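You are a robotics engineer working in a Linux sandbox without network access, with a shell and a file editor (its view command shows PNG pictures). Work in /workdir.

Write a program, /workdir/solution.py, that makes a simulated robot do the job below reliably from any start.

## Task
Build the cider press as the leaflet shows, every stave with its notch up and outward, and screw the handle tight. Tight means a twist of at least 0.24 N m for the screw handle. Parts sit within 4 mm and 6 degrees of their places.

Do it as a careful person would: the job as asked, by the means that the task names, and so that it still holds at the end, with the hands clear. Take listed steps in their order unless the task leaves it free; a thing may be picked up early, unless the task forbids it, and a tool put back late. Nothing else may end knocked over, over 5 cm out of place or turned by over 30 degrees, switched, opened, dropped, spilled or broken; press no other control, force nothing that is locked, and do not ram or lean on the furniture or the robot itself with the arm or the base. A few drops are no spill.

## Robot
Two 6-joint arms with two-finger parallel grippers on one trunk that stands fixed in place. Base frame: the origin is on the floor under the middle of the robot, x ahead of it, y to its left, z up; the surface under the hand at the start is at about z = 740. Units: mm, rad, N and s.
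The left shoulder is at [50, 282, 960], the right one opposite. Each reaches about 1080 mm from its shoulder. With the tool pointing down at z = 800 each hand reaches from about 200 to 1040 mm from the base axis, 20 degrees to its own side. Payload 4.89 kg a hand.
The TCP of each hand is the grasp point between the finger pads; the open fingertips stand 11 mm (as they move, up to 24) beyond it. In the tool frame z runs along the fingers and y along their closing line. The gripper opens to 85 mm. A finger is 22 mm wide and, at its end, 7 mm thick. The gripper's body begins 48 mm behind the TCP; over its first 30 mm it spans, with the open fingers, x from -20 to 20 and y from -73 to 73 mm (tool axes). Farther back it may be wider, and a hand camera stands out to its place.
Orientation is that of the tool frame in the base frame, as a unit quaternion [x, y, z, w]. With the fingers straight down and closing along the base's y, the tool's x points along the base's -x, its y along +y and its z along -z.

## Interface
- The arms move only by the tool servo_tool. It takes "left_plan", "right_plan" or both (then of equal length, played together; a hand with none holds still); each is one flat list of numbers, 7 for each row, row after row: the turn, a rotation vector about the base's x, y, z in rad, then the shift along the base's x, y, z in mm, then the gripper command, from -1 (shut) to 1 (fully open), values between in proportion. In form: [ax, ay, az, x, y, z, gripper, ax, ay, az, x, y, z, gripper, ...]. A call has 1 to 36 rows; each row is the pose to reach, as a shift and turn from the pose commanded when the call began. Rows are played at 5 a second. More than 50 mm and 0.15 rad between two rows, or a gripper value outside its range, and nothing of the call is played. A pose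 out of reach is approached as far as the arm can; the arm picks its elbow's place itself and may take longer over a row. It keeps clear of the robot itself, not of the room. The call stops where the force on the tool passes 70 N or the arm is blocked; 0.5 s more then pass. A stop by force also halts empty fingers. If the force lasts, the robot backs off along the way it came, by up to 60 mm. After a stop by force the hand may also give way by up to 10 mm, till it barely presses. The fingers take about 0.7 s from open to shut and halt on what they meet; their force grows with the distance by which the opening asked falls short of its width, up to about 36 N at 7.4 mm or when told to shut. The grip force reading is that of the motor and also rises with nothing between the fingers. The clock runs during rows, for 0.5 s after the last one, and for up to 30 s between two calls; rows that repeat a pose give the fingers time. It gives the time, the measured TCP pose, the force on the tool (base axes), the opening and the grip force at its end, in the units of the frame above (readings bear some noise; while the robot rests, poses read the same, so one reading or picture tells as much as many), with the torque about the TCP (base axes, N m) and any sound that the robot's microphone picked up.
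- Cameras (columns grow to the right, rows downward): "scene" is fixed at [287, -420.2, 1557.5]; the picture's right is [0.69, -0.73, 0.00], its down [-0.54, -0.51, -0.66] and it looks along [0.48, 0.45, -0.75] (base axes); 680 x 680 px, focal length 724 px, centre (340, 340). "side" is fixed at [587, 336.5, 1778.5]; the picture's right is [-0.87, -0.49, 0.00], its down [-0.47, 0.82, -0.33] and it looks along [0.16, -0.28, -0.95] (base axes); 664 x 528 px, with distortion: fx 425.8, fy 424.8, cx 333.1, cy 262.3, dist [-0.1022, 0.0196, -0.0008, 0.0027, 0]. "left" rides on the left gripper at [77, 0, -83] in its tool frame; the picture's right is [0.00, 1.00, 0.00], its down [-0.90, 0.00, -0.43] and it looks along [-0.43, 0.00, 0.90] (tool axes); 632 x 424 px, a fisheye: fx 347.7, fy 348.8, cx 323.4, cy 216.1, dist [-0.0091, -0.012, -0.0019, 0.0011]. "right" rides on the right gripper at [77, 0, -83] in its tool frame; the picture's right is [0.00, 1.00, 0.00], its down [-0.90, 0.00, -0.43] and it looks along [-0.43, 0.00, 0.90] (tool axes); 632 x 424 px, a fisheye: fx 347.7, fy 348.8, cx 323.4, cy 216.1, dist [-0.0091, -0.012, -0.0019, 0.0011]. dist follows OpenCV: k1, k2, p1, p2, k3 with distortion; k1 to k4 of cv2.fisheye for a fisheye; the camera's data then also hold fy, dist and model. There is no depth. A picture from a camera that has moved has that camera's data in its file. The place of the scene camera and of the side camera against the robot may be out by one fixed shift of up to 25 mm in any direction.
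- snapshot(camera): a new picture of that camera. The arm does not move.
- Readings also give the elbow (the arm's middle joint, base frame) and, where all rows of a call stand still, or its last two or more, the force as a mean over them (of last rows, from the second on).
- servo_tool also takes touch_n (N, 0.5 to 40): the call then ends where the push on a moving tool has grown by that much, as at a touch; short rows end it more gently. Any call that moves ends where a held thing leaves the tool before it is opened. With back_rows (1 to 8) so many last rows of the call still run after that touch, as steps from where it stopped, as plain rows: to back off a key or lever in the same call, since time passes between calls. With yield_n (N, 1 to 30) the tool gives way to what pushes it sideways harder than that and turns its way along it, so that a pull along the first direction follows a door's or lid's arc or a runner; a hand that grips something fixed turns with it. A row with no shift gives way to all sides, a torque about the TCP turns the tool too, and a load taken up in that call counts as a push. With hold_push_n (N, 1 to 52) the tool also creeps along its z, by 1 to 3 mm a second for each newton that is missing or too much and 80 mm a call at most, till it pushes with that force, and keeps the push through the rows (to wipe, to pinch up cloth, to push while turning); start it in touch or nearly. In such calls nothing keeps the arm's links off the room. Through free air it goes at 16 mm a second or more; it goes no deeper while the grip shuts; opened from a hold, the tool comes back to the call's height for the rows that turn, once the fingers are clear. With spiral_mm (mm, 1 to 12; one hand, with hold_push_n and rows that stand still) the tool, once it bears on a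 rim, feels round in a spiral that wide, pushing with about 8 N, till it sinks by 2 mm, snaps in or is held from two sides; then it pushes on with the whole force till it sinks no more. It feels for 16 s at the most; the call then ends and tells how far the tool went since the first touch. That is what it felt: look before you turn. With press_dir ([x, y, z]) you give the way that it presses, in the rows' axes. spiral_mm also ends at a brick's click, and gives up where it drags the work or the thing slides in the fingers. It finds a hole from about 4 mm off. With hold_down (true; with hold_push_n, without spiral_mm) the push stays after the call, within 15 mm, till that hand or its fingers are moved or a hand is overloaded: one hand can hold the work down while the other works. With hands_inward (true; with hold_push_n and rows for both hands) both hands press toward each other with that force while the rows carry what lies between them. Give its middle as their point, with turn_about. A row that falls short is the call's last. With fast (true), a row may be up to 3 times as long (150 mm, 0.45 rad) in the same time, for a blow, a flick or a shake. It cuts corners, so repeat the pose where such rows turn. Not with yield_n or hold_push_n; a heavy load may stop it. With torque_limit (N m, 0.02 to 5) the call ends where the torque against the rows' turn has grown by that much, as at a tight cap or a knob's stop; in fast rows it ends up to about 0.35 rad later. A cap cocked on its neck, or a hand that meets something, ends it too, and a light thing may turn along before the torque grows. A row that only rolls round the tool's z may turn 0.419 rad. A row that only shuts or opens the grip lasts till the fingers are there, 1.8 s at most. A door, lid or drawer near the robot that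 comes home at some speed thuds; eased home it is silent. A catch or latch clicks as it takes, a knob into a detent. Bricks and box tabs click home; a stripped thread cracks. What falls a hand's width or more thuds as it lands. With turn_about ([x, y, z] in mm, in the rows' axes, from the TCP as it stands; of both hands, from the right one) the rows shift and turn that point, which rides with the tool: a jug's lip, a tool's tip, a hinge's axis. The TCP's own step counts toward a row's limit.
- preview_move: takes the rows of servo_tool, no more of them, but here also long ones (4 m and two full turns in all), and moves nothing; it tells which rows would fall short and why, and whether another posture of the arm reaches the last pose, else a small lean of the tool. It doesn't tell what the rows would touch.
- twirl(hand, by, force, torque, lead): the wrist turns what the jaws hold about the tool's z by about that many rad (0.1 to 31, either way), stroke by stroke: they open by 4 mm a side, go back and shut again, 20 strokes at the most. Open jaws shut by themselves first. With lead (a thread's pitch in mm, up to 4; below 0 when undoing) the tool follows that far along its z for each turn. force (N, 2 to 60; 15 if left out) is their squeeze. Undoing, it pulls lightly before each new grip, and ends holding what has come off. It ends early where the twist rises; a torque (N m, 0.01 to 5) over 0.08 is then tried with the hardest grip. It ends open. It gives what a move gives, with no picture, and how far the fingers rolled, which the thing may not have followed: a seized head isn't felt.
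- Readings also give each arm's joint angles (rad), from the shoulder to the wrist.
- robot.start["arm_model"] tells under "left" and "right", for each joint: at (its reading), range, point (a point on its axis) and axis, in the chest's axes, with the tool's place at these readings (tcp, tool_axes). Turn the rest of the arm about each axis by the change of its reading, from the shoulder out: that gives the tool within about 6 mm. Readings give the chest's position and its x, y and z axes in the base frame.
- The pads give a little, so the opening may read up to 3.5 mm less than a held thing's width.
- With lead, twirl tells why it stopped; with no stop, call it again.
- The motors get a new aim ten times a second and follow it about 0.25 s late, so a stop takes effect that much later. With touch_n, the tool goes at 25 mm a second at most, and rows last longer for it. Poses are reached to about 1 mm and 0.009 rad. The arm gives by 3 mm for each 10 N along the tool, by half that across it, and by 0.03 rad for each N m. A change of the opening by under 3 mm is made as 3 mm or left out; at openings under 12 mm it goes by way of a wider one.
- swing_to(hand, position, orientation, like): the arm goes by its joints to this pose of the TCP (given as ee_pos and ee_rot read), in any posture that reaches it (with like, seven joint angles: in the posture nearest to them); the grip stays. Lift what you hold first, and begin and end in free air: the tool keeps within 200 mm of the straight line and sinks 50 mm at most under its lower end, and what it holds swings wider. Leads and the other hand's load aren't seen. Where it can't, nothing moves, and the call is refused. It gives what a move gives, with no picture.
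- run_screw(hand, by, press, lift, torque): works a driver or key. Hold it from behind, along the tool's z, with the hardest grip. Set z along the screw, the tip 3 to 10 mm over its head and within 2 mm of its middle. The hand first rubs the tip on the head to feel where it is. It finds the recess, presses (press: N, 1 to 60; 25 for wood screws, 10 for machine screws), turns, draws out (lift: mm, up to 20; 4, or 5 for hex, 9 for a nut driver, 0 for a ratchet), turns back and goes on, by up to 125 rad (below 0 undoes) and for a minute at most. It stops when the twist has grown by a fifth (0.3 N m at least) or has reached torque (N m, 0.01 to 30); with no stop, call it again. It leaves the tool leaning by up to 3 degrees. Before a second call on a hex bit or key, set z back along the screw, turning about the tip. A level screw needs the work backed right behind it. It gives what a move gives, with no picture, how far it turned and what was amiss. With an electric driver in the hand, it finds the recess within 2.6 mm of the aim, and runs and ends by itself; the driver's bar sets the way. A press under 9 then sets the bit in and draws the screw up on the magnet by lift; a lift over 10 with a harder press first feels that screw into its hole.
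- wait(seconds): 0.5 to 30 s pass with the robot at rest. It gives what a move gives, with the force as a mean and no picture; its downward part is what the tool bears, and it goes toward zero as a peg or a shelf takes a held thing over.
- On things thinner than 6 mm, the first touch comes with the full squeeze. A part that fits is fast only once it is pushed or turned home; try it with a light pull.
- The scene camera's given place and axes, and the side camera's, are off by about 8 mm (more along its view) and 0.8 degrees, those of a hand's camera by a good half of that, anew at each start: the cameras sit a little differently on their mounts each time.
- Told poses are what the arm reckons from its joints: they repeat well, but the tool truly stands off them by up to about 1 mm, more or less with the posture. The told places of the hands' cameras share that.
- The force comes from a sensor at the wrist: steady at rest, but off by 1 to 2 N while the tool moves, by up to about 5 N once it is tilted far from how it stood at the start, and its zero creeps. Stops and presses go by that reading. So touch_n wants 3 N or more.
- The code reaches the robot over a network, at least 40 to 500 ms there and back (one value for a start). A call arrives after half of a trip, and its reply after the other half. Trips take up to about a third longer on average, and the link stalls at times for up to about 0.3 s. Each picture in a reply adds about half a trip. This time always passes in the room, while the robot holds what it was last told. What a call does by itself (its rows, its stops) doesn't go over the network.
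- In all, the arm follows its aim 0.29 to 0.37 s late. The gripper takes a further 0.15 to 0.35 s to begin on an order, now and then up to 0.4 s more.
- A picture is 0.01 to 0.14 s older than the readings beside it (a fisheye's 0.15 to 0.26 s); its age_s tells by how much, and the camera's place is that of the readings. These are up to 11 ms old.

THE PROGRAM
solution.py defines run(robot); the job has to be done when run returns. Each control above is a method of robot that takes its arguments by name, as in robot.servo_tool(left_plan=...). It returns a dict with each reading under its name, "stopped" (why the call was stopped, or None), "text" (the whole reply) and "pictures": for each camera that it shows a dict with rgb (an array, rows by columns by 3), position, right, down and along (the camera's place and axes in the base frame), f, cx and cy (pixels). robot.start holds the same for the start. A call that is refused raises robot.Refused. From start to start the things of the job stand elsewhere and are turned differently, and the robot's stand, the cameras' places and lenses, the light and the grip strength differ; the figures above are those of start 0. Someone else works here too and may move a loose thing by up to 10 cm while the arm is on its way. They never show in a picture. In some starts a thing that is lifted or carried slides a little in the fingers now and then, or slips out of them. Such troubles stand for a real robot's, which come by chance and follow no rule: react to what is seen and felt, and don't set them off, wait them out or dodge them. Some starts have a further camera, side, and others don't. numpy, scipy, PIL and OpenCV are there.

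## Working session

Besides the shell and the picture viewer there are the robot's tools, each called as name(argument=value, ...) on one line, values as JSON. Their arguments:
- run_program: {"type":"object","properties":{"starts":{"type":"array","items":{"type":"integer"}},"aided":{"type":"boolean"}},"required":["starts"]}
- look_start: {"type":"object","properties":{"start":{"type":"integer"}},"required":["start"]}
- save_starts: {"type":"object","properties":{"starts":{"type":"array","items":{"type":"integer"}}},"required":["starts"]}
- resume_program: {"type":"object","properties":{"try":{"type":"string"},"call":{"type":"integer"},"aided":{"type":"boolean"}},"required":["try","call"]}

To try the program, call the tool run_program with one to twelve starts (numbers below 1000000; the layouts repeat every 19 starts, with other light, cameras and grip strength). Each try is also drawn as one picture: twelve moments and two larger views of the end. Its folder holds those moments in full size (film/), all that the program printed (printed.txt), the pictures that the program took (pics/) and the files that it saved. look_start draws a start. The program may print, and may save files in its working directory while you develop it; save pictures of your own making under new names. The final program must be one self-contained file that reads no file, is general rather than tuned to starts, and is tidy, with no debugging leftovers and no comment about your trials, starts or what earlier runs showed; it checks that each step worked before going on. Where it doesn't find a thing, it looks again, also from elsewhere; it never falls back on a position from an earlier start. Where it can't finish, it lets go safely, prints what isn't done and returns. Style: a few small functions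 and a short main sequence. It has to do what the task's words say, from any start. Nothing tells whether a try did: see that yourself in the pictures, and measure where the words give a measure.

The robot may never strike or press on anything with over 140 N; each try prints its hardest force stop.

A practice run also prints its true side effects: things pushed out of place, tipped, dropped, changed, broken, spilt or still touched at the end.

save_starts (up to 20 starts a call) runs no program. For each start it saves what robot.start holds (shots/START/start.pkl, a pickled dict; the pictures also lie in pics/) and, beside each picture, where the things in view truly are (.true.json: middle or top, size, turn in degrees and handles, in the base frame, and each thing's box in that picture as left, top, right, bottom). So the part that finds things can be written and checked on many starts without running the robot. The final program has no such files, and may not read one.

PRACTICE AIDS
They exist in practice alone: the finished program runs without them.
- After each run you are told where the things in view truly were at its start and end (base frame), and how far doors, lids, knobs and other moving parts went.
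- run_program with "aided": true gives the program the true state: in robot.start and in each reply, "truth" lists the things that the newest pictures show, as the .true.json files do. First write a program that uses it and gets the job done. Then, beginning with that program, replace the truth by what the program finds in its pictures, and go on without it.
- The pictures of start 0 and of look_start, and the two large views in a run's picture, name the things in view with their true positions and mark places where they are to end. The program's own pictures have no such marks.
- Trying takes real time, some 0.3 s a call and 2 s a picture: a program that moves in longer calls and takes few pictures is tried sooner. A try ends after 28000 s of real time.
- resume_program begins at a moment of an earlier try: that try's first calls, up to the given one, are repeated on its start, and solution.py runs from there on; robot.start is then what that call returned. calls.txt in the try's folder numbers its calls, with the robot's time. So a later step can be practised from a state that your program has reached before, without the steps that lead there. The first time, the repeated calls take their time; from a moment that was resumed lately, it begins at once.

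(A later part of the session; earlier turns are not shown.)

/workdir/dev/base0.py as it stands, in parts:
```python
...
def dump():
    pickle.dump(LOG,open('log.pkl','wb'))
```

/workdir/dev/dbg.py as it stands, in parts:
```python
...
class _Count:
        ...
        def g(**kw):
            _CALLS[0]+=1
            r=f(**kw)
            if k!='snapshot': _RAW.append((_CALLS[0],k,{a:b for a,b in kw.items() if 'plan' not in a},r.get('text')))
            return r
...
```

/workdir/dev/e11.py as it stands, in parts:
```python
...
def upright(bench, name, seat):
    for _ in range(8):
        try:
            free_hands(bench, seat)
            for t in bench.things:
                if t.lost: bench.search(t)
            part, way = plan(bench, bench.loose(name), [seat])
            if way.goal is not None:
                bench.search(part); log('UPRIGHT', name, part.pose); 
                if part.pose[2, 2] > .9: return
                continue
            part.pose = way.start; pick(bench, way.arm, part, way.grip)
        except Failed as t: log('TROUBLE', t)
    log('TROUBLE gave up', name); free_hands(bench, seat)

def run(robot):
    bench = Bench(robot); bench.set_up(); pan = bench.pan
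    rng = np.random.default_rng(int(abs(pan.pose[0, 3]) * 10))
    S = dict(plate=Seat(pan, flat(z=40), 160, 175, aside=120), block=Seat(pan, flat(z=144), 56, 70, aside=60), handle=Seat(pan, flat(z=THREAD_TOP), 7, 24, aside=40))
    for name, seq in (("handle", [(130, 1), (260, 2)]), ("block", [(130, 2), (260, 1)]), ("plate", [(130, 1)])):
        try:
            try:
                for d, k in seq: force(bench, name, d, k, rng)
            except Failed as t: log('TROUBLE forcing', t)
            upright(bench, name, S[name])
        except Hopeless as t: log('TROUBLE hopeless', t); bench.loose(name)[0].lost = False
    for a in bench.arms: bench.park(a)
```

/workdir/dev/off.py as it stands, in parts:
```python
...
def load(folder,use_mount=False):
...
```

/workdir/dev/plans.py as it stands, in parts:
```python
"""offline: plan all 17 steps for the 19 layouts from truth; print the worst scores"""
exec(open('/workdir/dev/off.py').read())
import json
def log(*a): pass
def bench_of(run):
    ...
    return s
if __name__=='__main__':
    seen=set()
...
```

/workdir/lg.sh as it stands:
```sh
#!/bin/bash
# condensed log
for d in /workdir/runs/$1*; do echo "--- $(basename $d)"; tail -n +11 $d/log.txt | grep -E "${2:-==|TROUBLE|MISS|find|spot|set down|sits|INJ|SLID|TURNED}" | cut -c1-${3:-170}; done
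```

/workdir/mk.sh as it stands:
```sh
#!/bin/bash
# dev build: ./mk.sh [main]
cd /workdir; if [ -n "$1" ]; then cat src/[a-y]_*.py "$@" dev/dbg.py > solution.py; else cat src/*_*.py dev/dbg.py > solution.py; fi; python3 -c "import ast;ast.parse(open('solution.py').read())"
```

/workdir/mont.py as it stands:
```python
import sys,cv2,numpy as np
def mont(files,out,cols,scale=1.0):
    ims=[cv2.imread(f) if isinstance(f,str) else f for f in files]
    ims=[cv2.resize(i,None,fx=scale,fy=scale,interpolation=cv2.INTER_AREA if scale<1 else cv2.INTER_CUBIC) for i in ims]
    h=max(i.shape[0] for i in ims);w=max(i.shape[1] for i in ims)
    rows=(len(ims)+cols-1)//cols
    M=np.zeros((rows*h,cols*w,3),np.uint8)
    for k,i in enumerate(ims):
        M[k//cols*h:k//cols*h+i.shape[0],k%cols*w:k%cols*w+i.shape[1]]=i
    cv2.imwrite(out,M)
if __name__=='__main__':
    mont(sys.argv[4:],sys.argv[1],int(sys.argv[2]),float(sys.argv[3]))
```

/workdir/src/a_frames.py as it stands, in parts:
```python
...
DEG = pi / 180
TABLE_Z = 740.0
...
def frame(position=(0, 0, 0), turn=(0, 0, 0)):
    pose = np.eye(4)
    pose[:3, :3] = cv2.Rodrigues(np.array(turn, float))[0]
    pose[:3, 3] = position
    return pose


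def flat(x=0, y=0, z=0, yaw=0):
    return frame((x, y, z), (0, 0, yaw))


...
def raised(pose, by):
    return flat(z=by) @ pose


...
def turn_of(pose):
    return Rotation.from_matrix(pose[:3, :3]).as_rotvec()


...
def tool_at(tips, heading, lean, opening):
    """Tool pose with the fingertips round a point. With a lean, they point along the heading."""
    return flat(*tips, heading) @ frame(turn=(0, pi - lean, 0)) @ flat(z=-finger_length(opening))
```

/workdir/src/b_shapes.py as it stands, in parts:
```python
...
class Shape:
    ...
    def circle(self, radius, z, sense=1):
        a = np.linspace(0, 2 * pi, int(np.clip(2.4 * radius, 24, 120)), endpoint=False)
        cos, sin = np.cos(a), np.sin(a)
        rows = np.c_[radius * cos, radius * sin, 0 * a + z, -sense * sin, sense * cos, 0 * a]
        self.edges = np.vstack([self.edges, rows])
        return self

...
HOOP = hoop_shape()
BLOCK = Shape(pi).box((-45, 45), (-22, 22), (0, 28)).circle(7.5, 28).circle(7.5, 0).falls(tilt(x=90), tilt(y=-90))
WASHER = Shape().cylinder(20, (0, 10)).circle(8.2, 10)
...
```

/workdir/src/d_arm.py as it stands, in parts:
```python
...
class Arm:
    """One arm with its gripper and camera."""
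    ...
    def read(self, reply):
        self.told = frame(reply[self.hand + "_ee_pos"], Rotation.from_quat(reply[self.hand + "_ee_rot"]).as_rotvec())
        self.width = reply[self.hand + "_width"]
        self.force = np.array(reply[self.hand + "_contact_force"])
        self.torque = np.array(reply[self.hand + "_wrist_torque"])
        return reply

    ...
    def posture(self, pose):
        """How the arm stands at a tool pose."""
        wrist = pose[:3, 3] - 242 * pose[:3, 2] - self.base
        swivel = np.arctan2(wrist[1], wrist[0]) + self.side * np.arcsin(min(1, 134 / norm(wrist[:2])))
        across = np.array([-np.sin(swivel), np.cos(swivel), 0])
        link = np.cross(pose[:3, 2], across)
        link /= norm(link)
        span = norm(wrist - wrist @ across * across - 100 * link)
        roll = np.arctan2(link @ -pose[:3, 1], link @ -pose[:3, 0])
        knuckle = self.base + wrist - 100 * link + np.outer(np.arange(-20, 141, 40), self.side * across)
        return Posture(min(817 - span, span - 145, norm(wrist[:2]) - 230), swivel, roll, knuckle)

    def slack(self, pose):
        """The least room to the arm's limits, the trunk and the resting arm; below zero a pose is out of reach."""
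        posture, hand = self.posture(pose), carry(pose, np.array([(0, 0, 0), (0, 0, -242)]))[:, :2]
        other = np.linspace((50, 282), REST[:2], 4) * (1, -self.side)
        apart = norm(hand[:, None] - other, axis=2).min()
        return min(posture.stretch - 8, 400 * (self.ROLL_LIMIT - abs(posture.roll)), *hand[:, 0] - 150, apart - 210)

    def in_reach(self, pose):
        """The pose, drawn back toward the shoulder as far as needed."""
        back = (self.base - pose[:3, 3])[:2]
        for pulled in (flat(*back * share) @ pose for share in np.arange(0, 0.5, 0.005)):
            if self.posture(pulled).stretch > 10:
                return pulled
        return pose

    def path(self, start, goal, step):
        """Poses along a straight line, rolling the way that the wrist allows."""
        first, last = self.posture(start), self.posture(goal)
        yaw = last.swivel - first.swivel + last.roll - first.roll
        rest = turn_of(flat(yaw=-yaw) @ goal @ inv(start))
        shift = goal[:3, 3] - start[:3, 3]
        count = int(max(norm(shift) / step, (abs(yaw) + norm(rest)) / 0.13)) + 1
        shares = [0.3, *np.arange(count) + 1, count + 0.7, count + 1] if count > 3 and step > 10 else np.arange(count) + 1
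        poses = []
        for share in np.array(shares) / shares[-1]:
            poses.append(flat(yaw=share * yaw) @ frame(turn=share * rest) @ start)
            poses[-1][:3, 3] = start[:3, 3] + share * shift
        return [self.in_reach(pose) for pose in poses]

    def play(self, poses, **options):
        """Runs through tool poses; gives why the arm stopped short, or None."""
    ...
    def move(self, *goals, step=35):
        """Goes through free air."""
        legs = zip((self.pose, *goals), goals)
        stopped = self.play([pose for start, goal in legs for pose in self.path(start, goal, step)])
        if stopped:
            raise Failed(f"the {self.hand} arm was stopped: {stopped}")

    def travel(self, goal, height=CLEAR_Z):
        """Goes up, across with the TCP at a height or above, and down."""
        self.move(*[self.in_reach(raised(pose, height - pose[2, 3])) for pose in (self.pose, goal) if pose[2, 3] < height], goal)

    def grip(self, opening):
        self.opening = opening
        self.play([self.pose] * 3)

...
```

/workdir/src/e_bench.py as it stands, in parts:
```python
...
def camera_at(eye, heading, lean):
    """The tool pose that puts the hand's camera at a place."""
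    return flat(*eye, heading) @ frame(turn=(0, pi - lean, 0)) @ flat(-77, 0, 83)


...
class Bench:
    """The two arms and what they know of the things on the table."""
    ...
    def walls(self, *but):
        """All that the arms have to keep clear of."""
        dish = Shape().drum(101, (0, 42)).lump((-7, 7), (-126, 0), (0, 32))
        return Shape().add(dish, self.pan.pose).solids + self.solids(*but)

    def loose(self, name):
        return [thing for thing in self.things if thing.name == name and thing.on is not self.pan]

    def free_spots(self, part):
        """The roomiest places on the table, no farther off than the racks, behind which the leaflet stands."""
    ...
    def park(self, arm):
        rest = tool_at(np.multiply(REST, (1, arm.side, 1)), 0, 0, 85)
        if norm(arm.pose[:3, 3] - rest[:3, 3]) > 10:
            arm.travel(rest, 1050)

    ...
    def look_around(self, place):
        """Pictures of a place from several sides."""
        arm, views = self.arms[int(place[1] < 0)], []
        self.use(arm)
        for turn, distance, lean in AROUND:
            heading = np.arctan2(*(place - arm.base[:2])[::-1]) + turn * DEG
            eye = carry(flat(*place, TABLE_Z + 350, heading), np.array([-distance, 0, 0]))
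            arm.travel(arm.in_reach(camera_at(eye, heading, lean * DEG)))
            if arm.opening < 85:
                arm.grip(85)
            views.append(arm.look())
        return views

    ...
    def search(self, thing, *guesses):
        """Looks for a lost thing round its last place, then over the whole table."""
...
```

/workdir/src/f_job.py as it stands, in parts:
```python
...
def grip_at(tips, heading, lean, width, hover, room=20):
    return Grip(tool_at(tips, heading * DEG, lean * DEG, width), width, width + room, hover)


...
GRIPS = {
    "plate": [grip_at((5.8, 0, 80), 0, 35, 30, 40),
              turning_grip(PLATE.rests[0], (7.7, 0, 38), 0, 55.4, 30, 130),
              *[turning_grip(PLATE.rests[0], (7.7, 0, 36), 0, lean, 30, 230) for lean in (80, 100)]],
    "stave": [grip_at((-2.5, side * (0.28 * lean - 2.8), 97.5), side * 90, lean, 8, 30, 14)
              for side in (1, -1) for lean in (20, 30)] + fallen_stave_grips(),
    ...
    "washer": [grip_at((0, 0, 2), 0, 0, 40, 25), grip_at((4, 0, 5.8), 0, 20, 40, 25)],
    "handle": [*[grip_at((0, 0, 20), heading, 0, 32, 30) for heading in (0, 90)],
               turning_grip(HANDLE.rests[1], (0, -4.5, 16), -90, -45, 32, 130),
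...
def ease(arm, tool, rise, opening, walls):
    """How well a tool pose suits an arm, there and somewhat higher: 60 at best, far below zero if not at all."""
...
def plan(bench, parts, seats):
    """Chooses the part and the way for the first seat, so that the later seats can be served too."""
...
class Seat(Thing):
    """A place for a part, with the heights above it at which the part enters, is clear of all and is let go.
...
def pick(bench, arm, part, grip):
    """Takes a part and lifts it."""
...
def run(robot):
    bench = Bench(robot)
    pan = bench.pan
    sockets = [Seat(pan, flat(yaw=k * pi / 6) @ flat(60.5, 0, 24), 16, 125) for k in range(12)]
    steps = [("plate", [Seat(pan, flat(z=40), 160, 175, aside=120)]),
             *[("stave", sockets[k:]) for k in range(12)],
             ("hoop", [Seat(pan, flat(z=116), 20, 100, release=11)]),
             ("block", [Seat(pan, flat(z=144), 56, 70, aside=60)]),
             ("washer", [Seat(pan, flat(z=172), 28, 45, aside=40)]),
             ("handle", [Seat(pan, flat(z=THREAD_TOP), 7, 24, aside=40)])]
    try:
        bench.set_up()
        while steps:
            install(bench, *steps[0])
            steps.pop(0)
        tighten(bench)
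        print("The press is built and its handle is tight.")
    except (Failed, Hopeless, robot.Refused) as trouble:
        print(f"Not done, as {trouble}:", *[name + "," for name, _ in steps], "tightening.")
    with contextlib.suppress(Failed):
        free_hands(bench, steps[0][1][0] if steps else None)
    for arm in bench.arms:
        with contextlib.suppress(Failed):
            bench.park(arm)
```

```bash
cd /workdir && ./lg.sh 022 'FORCE|UPR|==|TROUB|spot' 130 | sed 's/\] \[.*//' | cut -c1-110; grep -c leant runs/022*/raw.txt
```

```text
--- 022_start43
45: FORCE handle 1 right 35.93
55: forced spot [281.5 -255.3 755.9|87.8 23.5 23.5]
74: TROUBLE forcing the right arm was stopped: out of reach
81: TROUBLE the right arm was stopped: out of reach
88: TROUBLE the right arm was stopped: out of reach
95: TROUBLE the right arm was stopped: out of reach
102: TROUBLE the right arm was stopped: out of reach
109: TROUBLE the right arm was stopped: out of reach
116: TROUBLE the right arm was stopped: out of reach
123: TROUBLE the right arm was stopped: out of reach
130: TROUBLE the right arm was stopped: out of reach
130: TROUBLE gave up handle
130: FORCE block 2 right 40.40
137: TROUBLE forcing the block is not where it was
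145: TROUBLE the right arm was stopped: out of reach
152: TROUBLE the right arm was stopped: out of reach
159: TROUBLE the right arm was stopped: out of reach
166: TROUBLE the right arm was stopped: out of reach
173: TROUBLE the right arm was stopped: out of reach
180: TROUBLE the right arm was stopped: out of reach
187: TROUBLE the right arm was stopped: out of reach
194: TROUBLE the right arm was stopped: out of reach
194: TROUBLE gave up block
194: FORCE plate 1 right 30.95
195: TROUBLE forcing the right arm was stopped: out of reach
203: TROUBLE the right arm was stopped: out of reach
210: TROUBLE the right arm was stopped: out of reach
217: TROUBLE the right arm was stopped: out of reach
224: TROUBLE the right arm was stopped: out of reach
231: TROUBLE the right arm was stopped: out of reach
238: TROUBLE the right arm was stopped: out of reach
245: TROUBLE the right arm was stopped: out of reach
252: TROUBLE the right arm was stopped: out of reach
252: TROUBLE gave up plate
--- 022_start48
45: FORCE handle 1 right -150.28
45: TROUBLE forcing no force
45: == handle 11 right 51.39 direct [260.6 -171.0 739.6|0.0 0.0 -93.9
58: UPRIGHT handle [261.0 -171.3 740.2|-0.0 -0.0 86.3]
58: FORCE block 2 left -0.18
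68: forced spot [537.0 12.1 785.0|46.7 -80.9 46.7]
92: FORCE block 1 right 29.26
102: forced spot [532.9 113.0 762.0|52.4 90.7 90.7]
126: == block 11 left -224.50 DETOUR [532.4 113.1 762.8|52.2 91.0 91.5
136: spot -272.60 [332.1 278.0 762.0|52.4 -90.7 -90.7
147: == block 11 left -213.81 DETOUR [332.2 277.2 761.6|52.5 -90.6 -90.6
157: spot -272.60 [332.1 278.0 762.0|52.4 -90.7 -90.7
167: == block 11 left -213.81 DETOUR [332.6 278.0 761.6|52.6 -90.5 -90.5
177: spot -272.60 [332.1 278.0 762.0|52.4 -90.7 -90.7
187: == block 11 left -213.81 DETOUR [331.8 277.5 761.6|52.5 -90.6 -90.6
197: spot -272.60 [332.1 278.0 762.0|52.4 -90.7 -90.7
207: == block 11 left -213.80 DETOUR [331.6 276.9 761.5|52.3 -90.8 -90.8
217: spot -272.60 [332.1 278.0 762.0|52.4 -90.7 -90.7
227: == block 11 left -213.81 DETOUR [332.4 277.7 761.5|52.5 -90.6 -90.6
237: spot -272.60 [332.1 278.0 762.0|52.4 -90.7 -90.7
247: == block 11 left -213.80 DETOUR [332.4 277.9 761.5|52.4 -90.7 -90.7
257: spot -272.60 [332.1 278.0 762.0|52.4 -90.7 -90.7
267: == block 11 left -213.80 DETOUR [331.7 277.5 761.6|52.4 -90.7 -90.7
276: TROUBLE gave up block
277: spot -272.60 [332.1 278.0 762.0|52.4 -90.7 -90.7
287: FORCE plate 1 right 27.58
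297: forced spot [359.3 -177.1 791.0|-109.3 63.1 75.4]
307: TROUBLE forcing the plate is not where it was
320: == plate 11 right -92.94 DETOUR [352.5 -180.9 789.5|-106.2 64.8 73.5
331: spot 86.64 [455.0 -120.0 740.0|0.0 0.0 0.0
342: == plate 11 right 53.75 direct [455.2 -120.6 740.9|-0.0 0.0 15.0
355: UPRIGHT plate [454.4 -120.4 740.3|-0.0 0.0 0.0]
runs/022_start43/raw.txt:0
runs/022_start48/raw.txt:0
```

```bash
cd /workdir && grep -A14 -E '^## (74|81|195) ' runs/022_start43/raw.txt | grep -E '^##|right_(ee|joint|elbow)|reach|stopped' | cut -c1-260; grep -E '^(5[5-9]|6[0-9]|7[0-4]):' runs/022_start43/log.txt | cut -c1-200 | tail -5; ./lg.sh 022_start48 '^(126|136|147):' 200 | grep -E '==|spot'
```

```text
## 74 servo_tool {}
right_ee_pos: [259.6, -305.5, 1036.9]
right_ee_rot: [-0.626, 0.76, 0.111, 0.134]
## 81 servo_tool {}
right_ee_pos: [259.3, -305.8, 1037.1]
right_ee_rot: [-0.621, 0.765, 0.108, 0.133]
## 195 servo_tool {}
right_ee_pos: [355.5, -418.0, 1039.6]
right_ee_rot: [-0.125, 0.975, 0.022, 0.184]
59:   held handle 16 [0.1 0.1 0.1|0.2 0.1 -0.5] 0.62 180   alt 0.63
61: lower None 15.30 (-0.40 0.60 -3.40) (0.03 0.01 0.04)
62: set down STOP13 [0.4 0.5 0.4|-0.2 0.3 0.3] (-0.50 0.10 -3.40)
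66:   see handle 17 [-1.8 -0.2 0.1|0.0 0.3 0.0] 0.65 210
74: TROUBLE forcing the right arm was stopped: out of reach
126: == block 11 left -224.50 DETOUR [532.4 113.1 762.8|52.2 91.0 91.5] [-36.5 18.5 14.0|84.9 35.2 35.2]
136: spot -272.60 [332.1 278.0 762.0|52.4 -90.7 -90.7] [338.1 316.4 780.5|69.2 -119.8 28.7]
147: == block 11 left -213.81 DETOUR [332.2 277.2 761.6|52.5 -90.6 -90.6] [-36.5 18.5 14.0|84.9 35.2 35.2]
```

```bash
cd /workdir && sed -n '/^## 74 /,/^## 75 /p;/^## 195 /,/^## 196 /p' runs/022_start43/raw.txt | grep -vE '^(left_|chest)' | cut -c1-300 | grep -E '##|joint|elbow|reach'; cat > /tmp/sp.py <<'EOF'
exec(open('/workdir/dev/plans.py').read().replace("__main__","x"))
b=bench_of('/workdir/runs/022_start48'); part=b.loose('block')[0]; arm=b.arms[0]; g=GRIPS['block'][5]; print(g.detour,g.tool[:3,3])
part.local=inv(g.tool); part.on=arm; arm.offset=np.eye(4); arm.told=flat(500,100,900); arm.width=28; walls=b.walls(part); seat=Seat(b.pan,flat(z=144),56,70)
for x,y in b.free_spots(part):
    r=[]
    for yaw in np.arange(12)*pi/6:
        p=flat(x,y,TABLE_Z,yaw)@BLOCK.rests[2]; r.append(ease(arm,p@inv(part.local),60,38,walls))
    print(x,y,np.array(r).round())
EOF
python3 /tmp/sp.py
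```

```text
## 74 servo_tool {}
right_joint angles: [-0.623, -0.977, 0.0, 2.339, 1.21, 1.255, -2.025]
right_elbow: [-222.1, -209.0, 1198.1]
right hand out of reach, approached as far as the arm can: row 7 (row 7: the arm would meet the robot's body; short by 6.0 mm and 0.087 rad)
right joints allow a turn about the tool's z of: [5.061, -1.047]
## 75 servo_tool {}
## 195 servo_tool {}
right_joint angles: [-0.778, -0.878, 0.0, 2.414, 1.737, 1.255, -1.002]
right_elbow: [-168.1, -185.0, 1231.8]
right hand out of reach, approached as far as the arm can: row 1 (row 1: the arm would meet the robot's body; short by 6.0 mm and 0.017 rad)
right joints allow a turn about the tool's z of: [4.014, -1.92]
## 196 servo_tool {}
260 [-36.51  18.51  14.  ]
470.0 -30.0 [-1000 -1000 -1000 -1000 -1000 -1000 -1000 -1000 -1000 -1000 -1000 -1000]
545.0 60.0 [-1000 -1000 -1000 -1000 -1000 -1000 -1000 -1000 -1000 -1000 -1000 -1000]
470.0 -90.0 [-1000 -1000 -1000 -1000 -1000 -1000 -1000 -1000 -1000 -1000 -1000 -1000]
545.0 195.0 [-1000 -1000 -1000 -1000 -1000 -1000 -1000 -1000 -1000 -1000 -1000 -1000]
545.0 120.0 [-1000 -1000 -1000 -1000 -1000 -1000 -1000 -1000 -1000 -1000 -1000 -1000]
320.0 285.0 [-1000 -1000 -1000 -1000 -1000 -1000 -1000 -1000 -1000 -1000 -1000 -1000]
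305.0 -15.0 [-1000 -1000 -1000 -1000 -1000 -1000 -1000 -1000 -1000 -1000 -1000 -1000]
455.0 285.0 [-1000 -1000 -1000 -1000 -1000 -1000 -1000 -1000 -1000 -1000 -1000 -1000]
365.0 420.0 [-1000 -1000 -1000 -1000 -1000 -1000 -1000 -1000 -1000 -1000 -1000 -1000]
530.0 0.0 [-1000 -1000 -1000 -1000 -1000 -1000 -1000 -1000 -1000 -1000 -1000 -1000]
```

```bash
cd /workdir && sed -i 's/falls(tilt(x=90), tilt(y=-90))/falls(tilt(x=90), tilt(y=-90), tilt(y=90))/' src/b_shapes.py && cat > dev/e12.py <<'EOF'
def run(robot):
    bench = Bench(robot); rng = np.random.default_rng(1); out = []
    for a in bench.arms: bench.park(a)
    arm = bench.arms[1]; arm.move(tool_at((520, -250, 1020), 0, 0, 85))
    while len(out) < 420:
        w = np.array([rng.uniform(60, 420), rng.uniform(-650, 330), rng.uniform(950, 1350)])
        pose = tool_at((0, 0, 0), rng.uniform(-pi, pi), rng.uniform(0, .8), 85); pose[:3, 3] = w + 242 * pose[:3, 2]
        if norm(w[:2] - arm.base[:2]) < 150 or pose[2, 3] < 760: continue
        pose = pose @ flat(yaw=-arm.posture(pose).roll)
        if abs(arm.posture(pose).roll) > .1: pose = pose @ flat(yaw=arm.posture(pose).roll / 2 * 2)
        r = robot.preview_move(right_plan=[*turn_of(pose @ inv(arm.pose)), *pose[:3, 3] - arm.pose[:3, 3], 1])
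        out.append((pose, r["text"]))
    import pickle; pickle.dump(out, open('prev.pkl', 'wb'))
EOF
./mk.sh dev/e12.py
```

```text
(no output)
```

run_program(starts=[43])

```text
start 43: the program ran to its end; ended at 55 s after 423 calls; force stops 0; side effects: none; picture: runs/023_start43/film.png
truly, at the start (base frame, mm): cider press pan middle [407.0, -12.0, 840.0], turned -81.0 degrees; basket stave middle [548.0, 377.0, 806.0], turned 168.0 degrees; basket stave middle [540.0, 340.0, 806.0], turned 168.0 degrees; basket stave middle [532.0, 303.0, 806.0], turned 168.0 degrees; basket stave middle [524.0, 265.0, 806.0], turned 168.0 degrees; basket stave middle [517.0, 228.0, 806.0], turned 168.0 degrees; basket stave middle [509.0, 191.0, 806.0], turned 168.0 degrees; basket stave middle [532.0, -208.0, 806.0], turned -176.0 degrees; basket stave middle [534.0, -246.0, 806.0], turned -176.0 degrees; basket stave middle [537.0, -284.0, 806.0], turned -176.0 degrees; basket stave middle [539.0, -322.0, 806.0], turned -176.0 degrees; basket stave middle [542.0, -360.0, 806.0], turned -176.0 degrees; basket stave middle [544.0, -398.0, 806.0], turned -176.0 degrees; basket hoop middle [328.0, 255.0, 750.0], turned 36.0 degrees; pressing plate middle [410.0, -200.0, 792.0], turned -90.0 degrees; pressing block middle [429.0, -409.0, 754.0], turned 82.0 degrees
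truly, at the end (base frame, mm): cider press pan middle [407.0, -12.0, 840.0], turned -81.0 degrees; basket stave middle [548.0, 377.0, 806.0], turned 168.0 degrees; basket stave middle [540.0, 340.0, 806.0], turned 168.0 degrees; basket stave middle [532.0, 303.0, 806.0], turned 168.0 degrees; basket stave middle [524.0, 265.0, 806.0], turned 168.0 degrees; basket stave middle [517.0, 228.0, 806.0], turned 168.0 degrees; basket stave middle [509.0, 191.0, 806.0], turned 168.0 degrees; basket stave middle [532.0, -208.0, 806.0], turned -176.0 degrees; basket stave middle [534.0, -246.0, 806.0], turned -176.0 degrees; basket stave middle [537.0, -284.0, 806.0], turned -176.0 degrees; basket stave middle [539.0, -322.0, 806.0], turned -176.0 degrees; basket stave middle [542.0, -360.0, 806.0], turned -176.0 degrees; basket stave middle [544.0, -398.0, 806.0], turned -176.0 degrees; basket hoop middle [328.0, 255.0, 750.0], turned 36.0 degrees; pressing plate middle [410.0, -200.0, 792.0], turned -90.0 degrees; pressing block middle [429.0, -409.0, 754.0], turned 82.0 degrees
```

```bash
cd /workdir && cat > /tmp/pv.py <<'EOF'
exec(open('/workdir/dev/off.py').read())
import re,collections
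D=pickle.load(open('/workdir/runs/023_start43/prev.pkl','rb'))
A=Arm.__new__(Arm); A.side=-1; A.base=np.array([60,-420,960.])
def why(t):
    m=re.search(r'would meet[^;,)]*|joint[^;,)]*limit[^;,)]*|too far[^;,)]*|beyond[^;,)]*|short',t); return m.group(0) if m else 'ok'
print(collections.Counter(why(t) for p,t in D))
ex={}
for p,t in D: ex.setdefault(why(t),t)
for k,t in ex.items(): print(k,'::',t[:260].replace('\n',' | '))
im=np.full((1100,1500,3),255,np.uint8); cols=[(0,160,0),(0,0,255),(255,0,0),(255,0,255),(0,150,255),(0,0,0),(200,200,0)]; keys=['ok']+[k for k in ex if k!='ok']; print(keys)
for p,t in D:
    w=p[:3,3]-242*p[:3,2]; o=int(w[2]>1150)*500; c=(int(500-w[1]*1.3),int(540+o-w[0]*1.2))
    cv2.circle(im,c,7,cols[keys.index(why(t))],-1 if A.slack(p)>0 else 2)
for o in (0,500):
    for x in range(100,500,100): cv2.putText(im,str(x),(0,int(540+o-x*1.2)),0,.5,(0,0,0)); im[int(540+o-x*1.2),::5]=0
for y in range(-600,400,100): cv2.putText(im,str(y),(int(500-y*1.3),20),0,.5,(0,0,0)); im[::5,int(500-y*1.3)]=0
cv2.imwrite('/workdir/v/a.png',im)
EOF
python3 /tmp/pv.py
```

```text
Counter({'ok': 300, 'short': 120})
short :: right hand would fall short: row 1 (row 1: the arm would meet the other arm; short by 71.0 mm and 0.122 rad; no clear posture reaches the last pose from here)
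ok :: every row is in reach
['ok', 'short']
```

View /workdir/v/a.png

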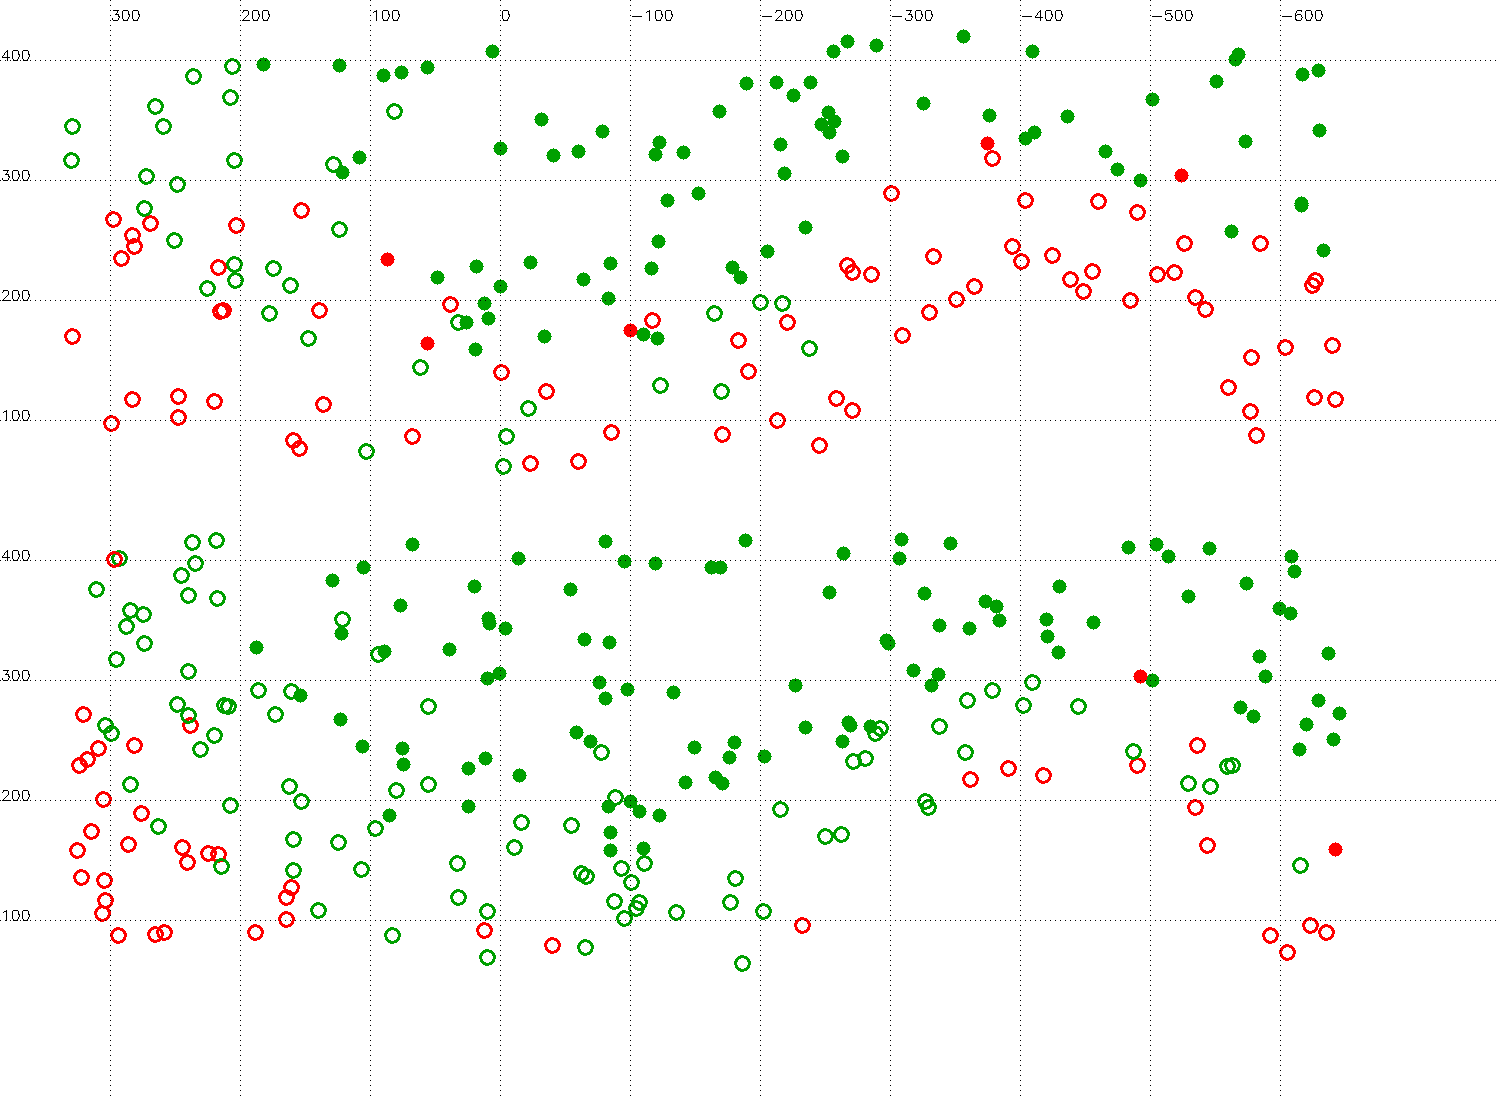

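```bash
cd /workdir && python3 - <<'EOF'
def sub(f,a,b):
    s=open(f).read(); assert s.count(a)==1,(f,a,s.count(a)); open(f,'w').write(s.replace(a,b))
f='src/d_arm.py'
s=open(f).read()
a=s.index('    def in_reach'); b=s.index('    def path')
s=s[:a]+'''    def in_reach(self, pose, margin=10):
        """The pose, shifted toward the shoulder or away from it as far as needed."""
        out = (pose[:3, 3] - 242 * pose[:3, 2] - self.base)[:2]
        way = out / norm(out) * np.sign(450 - norm(out))
        shifted = (flat(*way * by) @ pose for by in range(0, 300, 3))
        return next((near for near in shifted if self.posture(near).stretch > margin), pose)

'''+s[b:]
open(f,'w').write(s)
sub(f,'norm(wrist[:2]) - 230','norm(wrist[:2]) - 255')
sub(f,'*hand[:, 0] - 150, apart - 210','*hand[:, 0] - 165, apart - 210')
sub('src/e_bench.py','''            arm.travel(arm.in_reach(camera_at(eye, heading, lean * DEG)))
''','''            with contextlib.suppress(Failed):
                arm.travel(arm.in_reach(camera_at(eye, heading, lean * DEG), 40))
''')
EOF
python3 dev/plans.py; ./mk.sh dev/e11.py
```

```text
10  r51 r60 l59 r55 r55 l66 l65 l65 l65 l64 r58 r65 r63 l63 l61 r65 r51 spots 12
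 5  r52 l58 l58 l59 r58 r64 r64 l65 l65 l63 r64 r63 r62 l62 r61 r65 r-89D spots 12
12  r50 l59 r64 r64 r64 r64 r63 r62 l60 l59 l65 l66 l65 l64 r63 r63 r62 spots 12
 9  r54 r59 l44 l55 r50 r54 r49 l14 l60 l66 l66 r60 r65 l61 r54 l61 l9 spots 12
 0  r54 r50 r56 r52 l60 l66 l65 l65 l65 r65 r65 l56 r56 l64 r56 r61 l17 spots 12
14  r54 l60 l60 l60 l66 l66 l66 r66 r66 r66 r65 r64 r62 l64 r62 r62 r64 spots 12
16  r54 l65 r57 r57 l58 r58 r58 l58 l63 l64 l65 r64 r64 l62 r62 r65 r63 spots 12
13  r54 r59 l58 l58 l64 l65 r65 r65 l58 l64 r65 r64 r63 l62 r61 r64 r63 spots 12
11  r54 r58 r59 r63 r56 l57 l58 l65 l64 l64 l64 r65 r65 l61 l63 r65 r57 spots 12
 1  r54 r59 l59 r56 r55 l66 l65 l65 l65 l64 r59 r65 r63 l61 r61 r65 r60 spots 12
[2, 3, 4, 6, 7, 8, 15, 17, 18]
```

run_program(starts=[48,43])

```text
start 48: the program ran to its end; ended at 377 s after 165 calls; force stops 0; side effects: none; picture: runs/024_start48/film.png
truly, at the start (base frame, mm): cider press pan middle [368.0, 135.0, 840.0], turned -85.0 degrees; basket stave middle [569.0, 483.0, 806.0], turned 174.0 degrees; basket stave middle [565.0, 445.0, 806.0], turned 174.0 degrees; basket stave middle [561.0, 407.0, 806.0], turned 174.0 degrees; basket stave middle [558.0, 369.0, 806.0], turned 174.0 degrees; basket stave middle [554.0, 332.0, 806.0], turned 174.0 degrees; basket stave middle [550.0, 294.0, 806.0], turned 174.0 degrees; basket stave middle [597.0, -71.0, 806.0], turned 161.0 degrees; basket stave middle [585.0, -107.0, 806.0], turned 161.0 degrees; basket stave middle [573.0, -143.0, 806.0], turned 161.0 degrees; basket stave middle [561.0, -179.0, 806.0], turned 161.0 degrees; basket stave middle [548.0, -215.0, 806.0], turned 161.0 degrees; basket stave middle [536.0, -251.0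, 806.0], turned 161.0 degrees; basket hoop middle [373.0, 423.0, 750.0], turned -48.0 degrees; pressing plate middle [394.0, -194.0, 792.0], turned 55.0 degrees; pressing block middle [569.0, 38.0, 754.0], turned 107.0 degrees
truly, at the end (base frame, mm): cider press pan middle [368.0, 135.0, 840.0], turned -85.0 degrees; basket stave middle [569.0, 483.0, 806.0], turned 174.0 degrees; basket stave middle [565.0, 445.0, 806.0], turned 174.0 degrees; basket stave middle [561.0, 407.0, 806.0], turned 174.0 degrees; basket stave middle [558.0, 369.0, 806.0], turned 174.0 degrees; basket stave middle [554.0, 332.0, 806.0], turned 174.0 degrees; basket stave middle [550.0, 294.0, 806.0], turned 174.0 degrees; basket stave middle [597.0, -71.0, 806.0], turned 161.0 degrees; basket stave middle [585.0, -107.0, 806.0], turned 161.0 degrees; basket stave middle [573.0, -143.0, 806.0], turned 161.0 degrees; basket stave middle [561.0, -179.0, 806.0], turned 161.0 degrees; basket stave middle [548.0, -215.0, 806.0], turned 161.0 degrees; basket stave middle [536.0, -251.0, 806.0], turned 161.0 degrees; basket hoop middle [373.0, 423.0, 750.0], turned -48.0 degrees; pressing plate middle [455.0, -120.0, 792.0], turned -15.0 degrees; pressing block middle [637.0, 95.0, 754.0], turned 110.0 degrees

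start 43: the program ran to its end; ended at 723 s after 337 calls; force stops 0; side effects: none; picture: runs/024_start43/film.png
truly, at the start (base frame, mm): cider press pan middle [407.0, -12.0, 840.0], turned -81.0 degrees; basket stave middle [548.0, 377.0, 806.0], turned 168.0 degrees; basket stave middle [540.0, 340.0, 806.0], turned 168.0 degrees; basket stave middle [532.0, 303.0, 806.0], turned 168.0 degrees; basket stave middle [524.0, 265.0, 806.0], turned 168.0 degrees; basket stave middle [517.0, 228.0, 806.0], turned 168.0 degrees; basket stave middle [509.0, 191.0, 806.0], turned 168.0 degrees; basket stave middle [532.0, -208.0, 806.0], turned -176.0 degrees; basket stave middle [534.0, -246.0, 806.0], turned -176.0 degrees; basket stave middle [537.0, -284.0, 806.0], turned -176.0 degrees; basket stave middle [539.0, -322.0, 806.0], turned -176.0 degrees; basket stave middle [542.0, -360.0, 806.0], turned -176.0 degrees; basket stave middle [544.0, -398.0, 806.0], turned -176.0 degrees; basket hoop middle [328.0, 255.0, 750.0], turned 36.0 degrees; pressing plate middle [410.0, -200.0, 792.0], turned -90.0 degrees; pressing block middle [429.0, -409.0, 754.0], turned 82.0 degrees
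truly, at the end (base frame, mm): cider press pan middle [407.0, -12.0, 840.0], turned -81.0 degrees; basket stave middle [548.0, 377.0, 806.0], turned 168.0 degrees; basket stave middle [540.0, 340.0, 806.0], turned 168.0 degrees; basket stave middle [532.0, 303.0, 806.0], turned 168.0 degrees; basket stave middle [524.0, 265.0, 806.0], turned 168.0 degrees; basket stave middle [517.0, 228.0, 806.0], turned 168.0 degrees; basket stave middle [509.0, 191.0, 806.0], turned 168.0 degrees; basket stave middle [532.0, -208.0, 806.0], turned -176.0 degrees; basket stave middle [534.0, -246.0, 806.0], turned -176.0 degrees; basket stave middle [537.0, -284.0, 806.0], turned -176.0 degrees; basket stave middle [539.0, -322.0, 806.0], turned -176.0 degrees; basket stave middle [542.0, -360.0, 806.0], turned -176.0 degrees; basket stave middle [544.0, -398.0, 806.0], turned -176.0 degrees; basket hoop middle [328.0, 255.0, 750.0], turned 36.0 degrees; pressing plate middle [291.0, -314.0, 792.0], turned 165.0 degrees; pressing block middle [410.0, -359.0, 754.0], turned 120.0 degrees
```

```bash
cd /workdir && ./lg.sh 024 'FORCE|UPR|==|TROUB|spot' 130 | sed 's/\] \[.*//' | cut -c1-110; grep -c leant runs/024*/raw.txt; grep -h 'out of reach' runs/024*/raw.txt | cut -c1-220; ./lg.sh 024_start43 'find handle' | head -1;  head -11 runs/024_start43/log.txt | grep handle
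```

```text
--- 024_start43
45: FORCE handle 1 right 35.96
55: forced spot [281.5 -255.3 755.9|87.8 23.5 23.5]
79: FORCE handle 2 right 26.18
89: forced spot [335.0 -315.0 774.0|46.6 -173.9 -0.0]
113: == handle 11 right -234.98 DETOUR [334.9 -313.5 772.1|-46.2 173.8 -0.1
123: spot -158.46 [326.5 -300.3 755.9|87.8 23.5 23.5
134: TROUBLE the handle is not where it was
147: == handle 11 right -83.52 DETOUR [324.4 -301.3 755.2|89.5 17.3 30.2
157: spot 62.82 [290.0 -135.0 740.0|0.0 0.0 0.0
168: == handle 11 right 61.82 direct [290.1 -135.9 740.5|0.0 0.0 0.2
182: UPRIGHT handle [290.2 -134.6 739.7|0.0 0.0 0.0]
182: FORCE block 2 right 40.41
191: forced spot [433.0 -407.9 785.0|90.7 -52.4 90.7]
215: FORCE block 1 right -358.70
215: TROUBLE forcing no force
215: == block 11 right -90.88 DETOUR [446.8 -433.3 784.4|-46.8 -81.0 -46.5
225: spot 102.76 [410.0 -360.0 740.0|0.0 0.0 -60.0
235: == block 11 right 61.63 direct [409.7 -359.7 740.2|0.0 0.0 -59.9
248: UPRIGHT block [408.9 -358.6 740.1|-0.0 -0.0 120.2]
248: FORCE plate 1 right -4.11
258: forced spot [295.7 -152.9 791.0|57.2 99.1 -39.5]
270: TROUBLE forcing the plate is not where it was
283: == plate 11 right -175.87 DETOUR [304.7 -153.9 817.8|66.7 116.0 -35.7
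289: TROUBLE the plate is not where it was
302: == plate 11 right -111.16 DETOUR [200.2 -141.5 787.1|49.0 99.9 -35.5
312: spot 74.67 [290.0 -315.0 740.0|-0.0 -0.0 -90.0
323: == plate 11 right 47.92 direct [290.2 -314.7 740.6|-0.0 0.0 -90.0
336: UPRIGHT plate [290.6 -314.2 740.3|0.0 0.0 0.0]
--- 024_start48
45: FORCE handle 1 right -145.31
45: TROUBLE forcing no force
45: == handle 11 right 50.25 direct [258.6 -170.6 739.3|0.0 0.0 -94.2
58: UPRIGHT handle [260.6 -171.4 739.5|-0.0 0.0 85.9]
58: FORCE block 2 left 1.07
65: TROUBLE forcing the block is not where it was
79: == block 11 left 61.78 direct [637.3 95.4 739.5|0.4 0.2 -70.0
91: UPRIGHT block [636.8 95.1 740.3|0.0 -0.0 110.2]
91: FORCE plate 1 right 27.58
101: forced spot [305.0 33.6 791.0|84.3 84.3 -58.2]
116: TROUBLE forcing the plate is not where it was
129: == plate 11 right -107.28 DETOUR [299.7 23.6 791.0|77.5 89.5 -54.2
140: spot 86.64 [455.0 -120.0 740.0|0.0 0.0 0.0
151: == plate 11 right 53.75 direct [455.4 -120.2 740.8|0.0 0.0 15.0
164: UPRIGHT plate [455.1 -120.4 740.3|-0.0 0.0 0.0]
runs/024_start43/raw.txt:0
runs/024_start48/raw.txt:0
--- 024_start43
45: find handle [280.7 -294.5 739.5|0.0 -0.0 12.5] 0.80 600 (0.69 0.34 0.32 0.31)
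45: FORCE handle 1 right 35.96
```

```bash
cd /workdir && python3 - <<'EOF'
def sub(f,a,b):
    s=open(f).read(); assert s.count(a)==1,(f,a,s.count(a)); open(f,'w').write(s.replace(a,b))
sub('src/f_job.py','[*[grip_at((0, 0, 20), heading, 0, 32, 30) for heading in (0, 90)],','[*[grip_at((0.15 * lean, 0, 20), 0, lean, 32, 30) for lean in (0, 20)],\n               *[grip_at((0, 0.15 * lean, 20), 90, lean, 32, 30) for lean in (0, 20)],')
s=open('dev/e11.py').read()
s=s[:s.index('    for name, seq in')]+'''    S.update(hoop=Seat(pan, flat(z=116), 20, 100), washer=Seat(pan, flat(z=172), 28, 45))
    for name in ("handle", "block", "washer", "plate", "hoop", "handle", "block"):
        try:
            try:
                part, way = plan(bench, bench.loose(name), [S[name]]); part.pose = way.start; arm = way.arm; pick(bench, arm, part, way.grip)
                d = (pan.pose - part.pose)[:2, 3] + (100, 0); d /= norm(d)
                lean = frame(turn=(*rng.normal(size=2) * .25, 0)); p = raised(arm.pose, rng.uniform(100, 170)); p[:3, :3] = lean[:3, :3] @ p[:3, :3]
                arm.move(arm.in_reach(p)); arm.opening = way.grip.width + 8; log('INJECTED DROP', name, part.pose)
                arm.play([arm.in_reach(flat(*d * k * 6) @ arm.pose) for k in range(1, 6)]); arm.grip(0)
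            except Failed as t: log('TROUBLE forcing', t)
            upright(bench, name, S[name])
        except Hopeless as t: log('TROUBLE hopeless', t); bench.loose(name)[0].lost = False
    for a in bench.arms: bench.park(a)
'''
s=s.replace("bench.search(part); log('UPRIGHT', name, part.pose); \n","log('UPRIGHT', name, part.pose)\n")
open('dev/e13.py','w').write(s)
EOF
python3 dev/plans.py | cut -c1-100; ./mk.sh dev/e13.py
```

```text
10  r51 r60 l59 r56 r55 l66 l65 l65 l65 l64 r57 r65 r63 l63 l61 r65 r54 spots 12
 5  r52 l58 l59 l59 l65 l65 r64 l64 r64 r64 r64 r63 r62 l62 r61 r65 r11 spots 12
12  r50 l59 r64 r64 r64 r64 r63 r62 l60 l59 l65 l66 l65 l64 r63 r63 r62 spots 12
 9  r54 r59 l44 l55 r50 r54 r49 l14 l60 l66 l66 r60 r65 l61 r54 l61 l39 spots 12
 0  r54 r50 r56 r52 l60 l66 l65 l65 l65 r65 r65 l56 r56 l64 r56 r61 r57 spots 12
14  r54 l60 l60 l60 l66 l66 l66 r66 r66 r66 r65 r64 r62 l64 r62 r62 r64 spots 12
16  r54 l65 r57 r57 l58 r58 r58 l58 l63 l64 l65 r64 r64 l62 r62 r65 r63 spots 12
13  r54 r59 l58 l58 l64 l65 r65 r65 l58 l64 r65 r64 r63 l62 r61 r64 r63 spots 12
11  r54 r58 r59 r63 r56 l57 l58 l65 l64 l64 l64 r65 r65 l61 l63 r65 r58 spots 12
 1  r54 r59 l59 r56 r55 l66 l65 l65 l65 l64 r59 r65 r63 l61 r61 r65 r60 spots 12
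[2, 3, 4, 6, 7, 8, 15, 17, 18]
```

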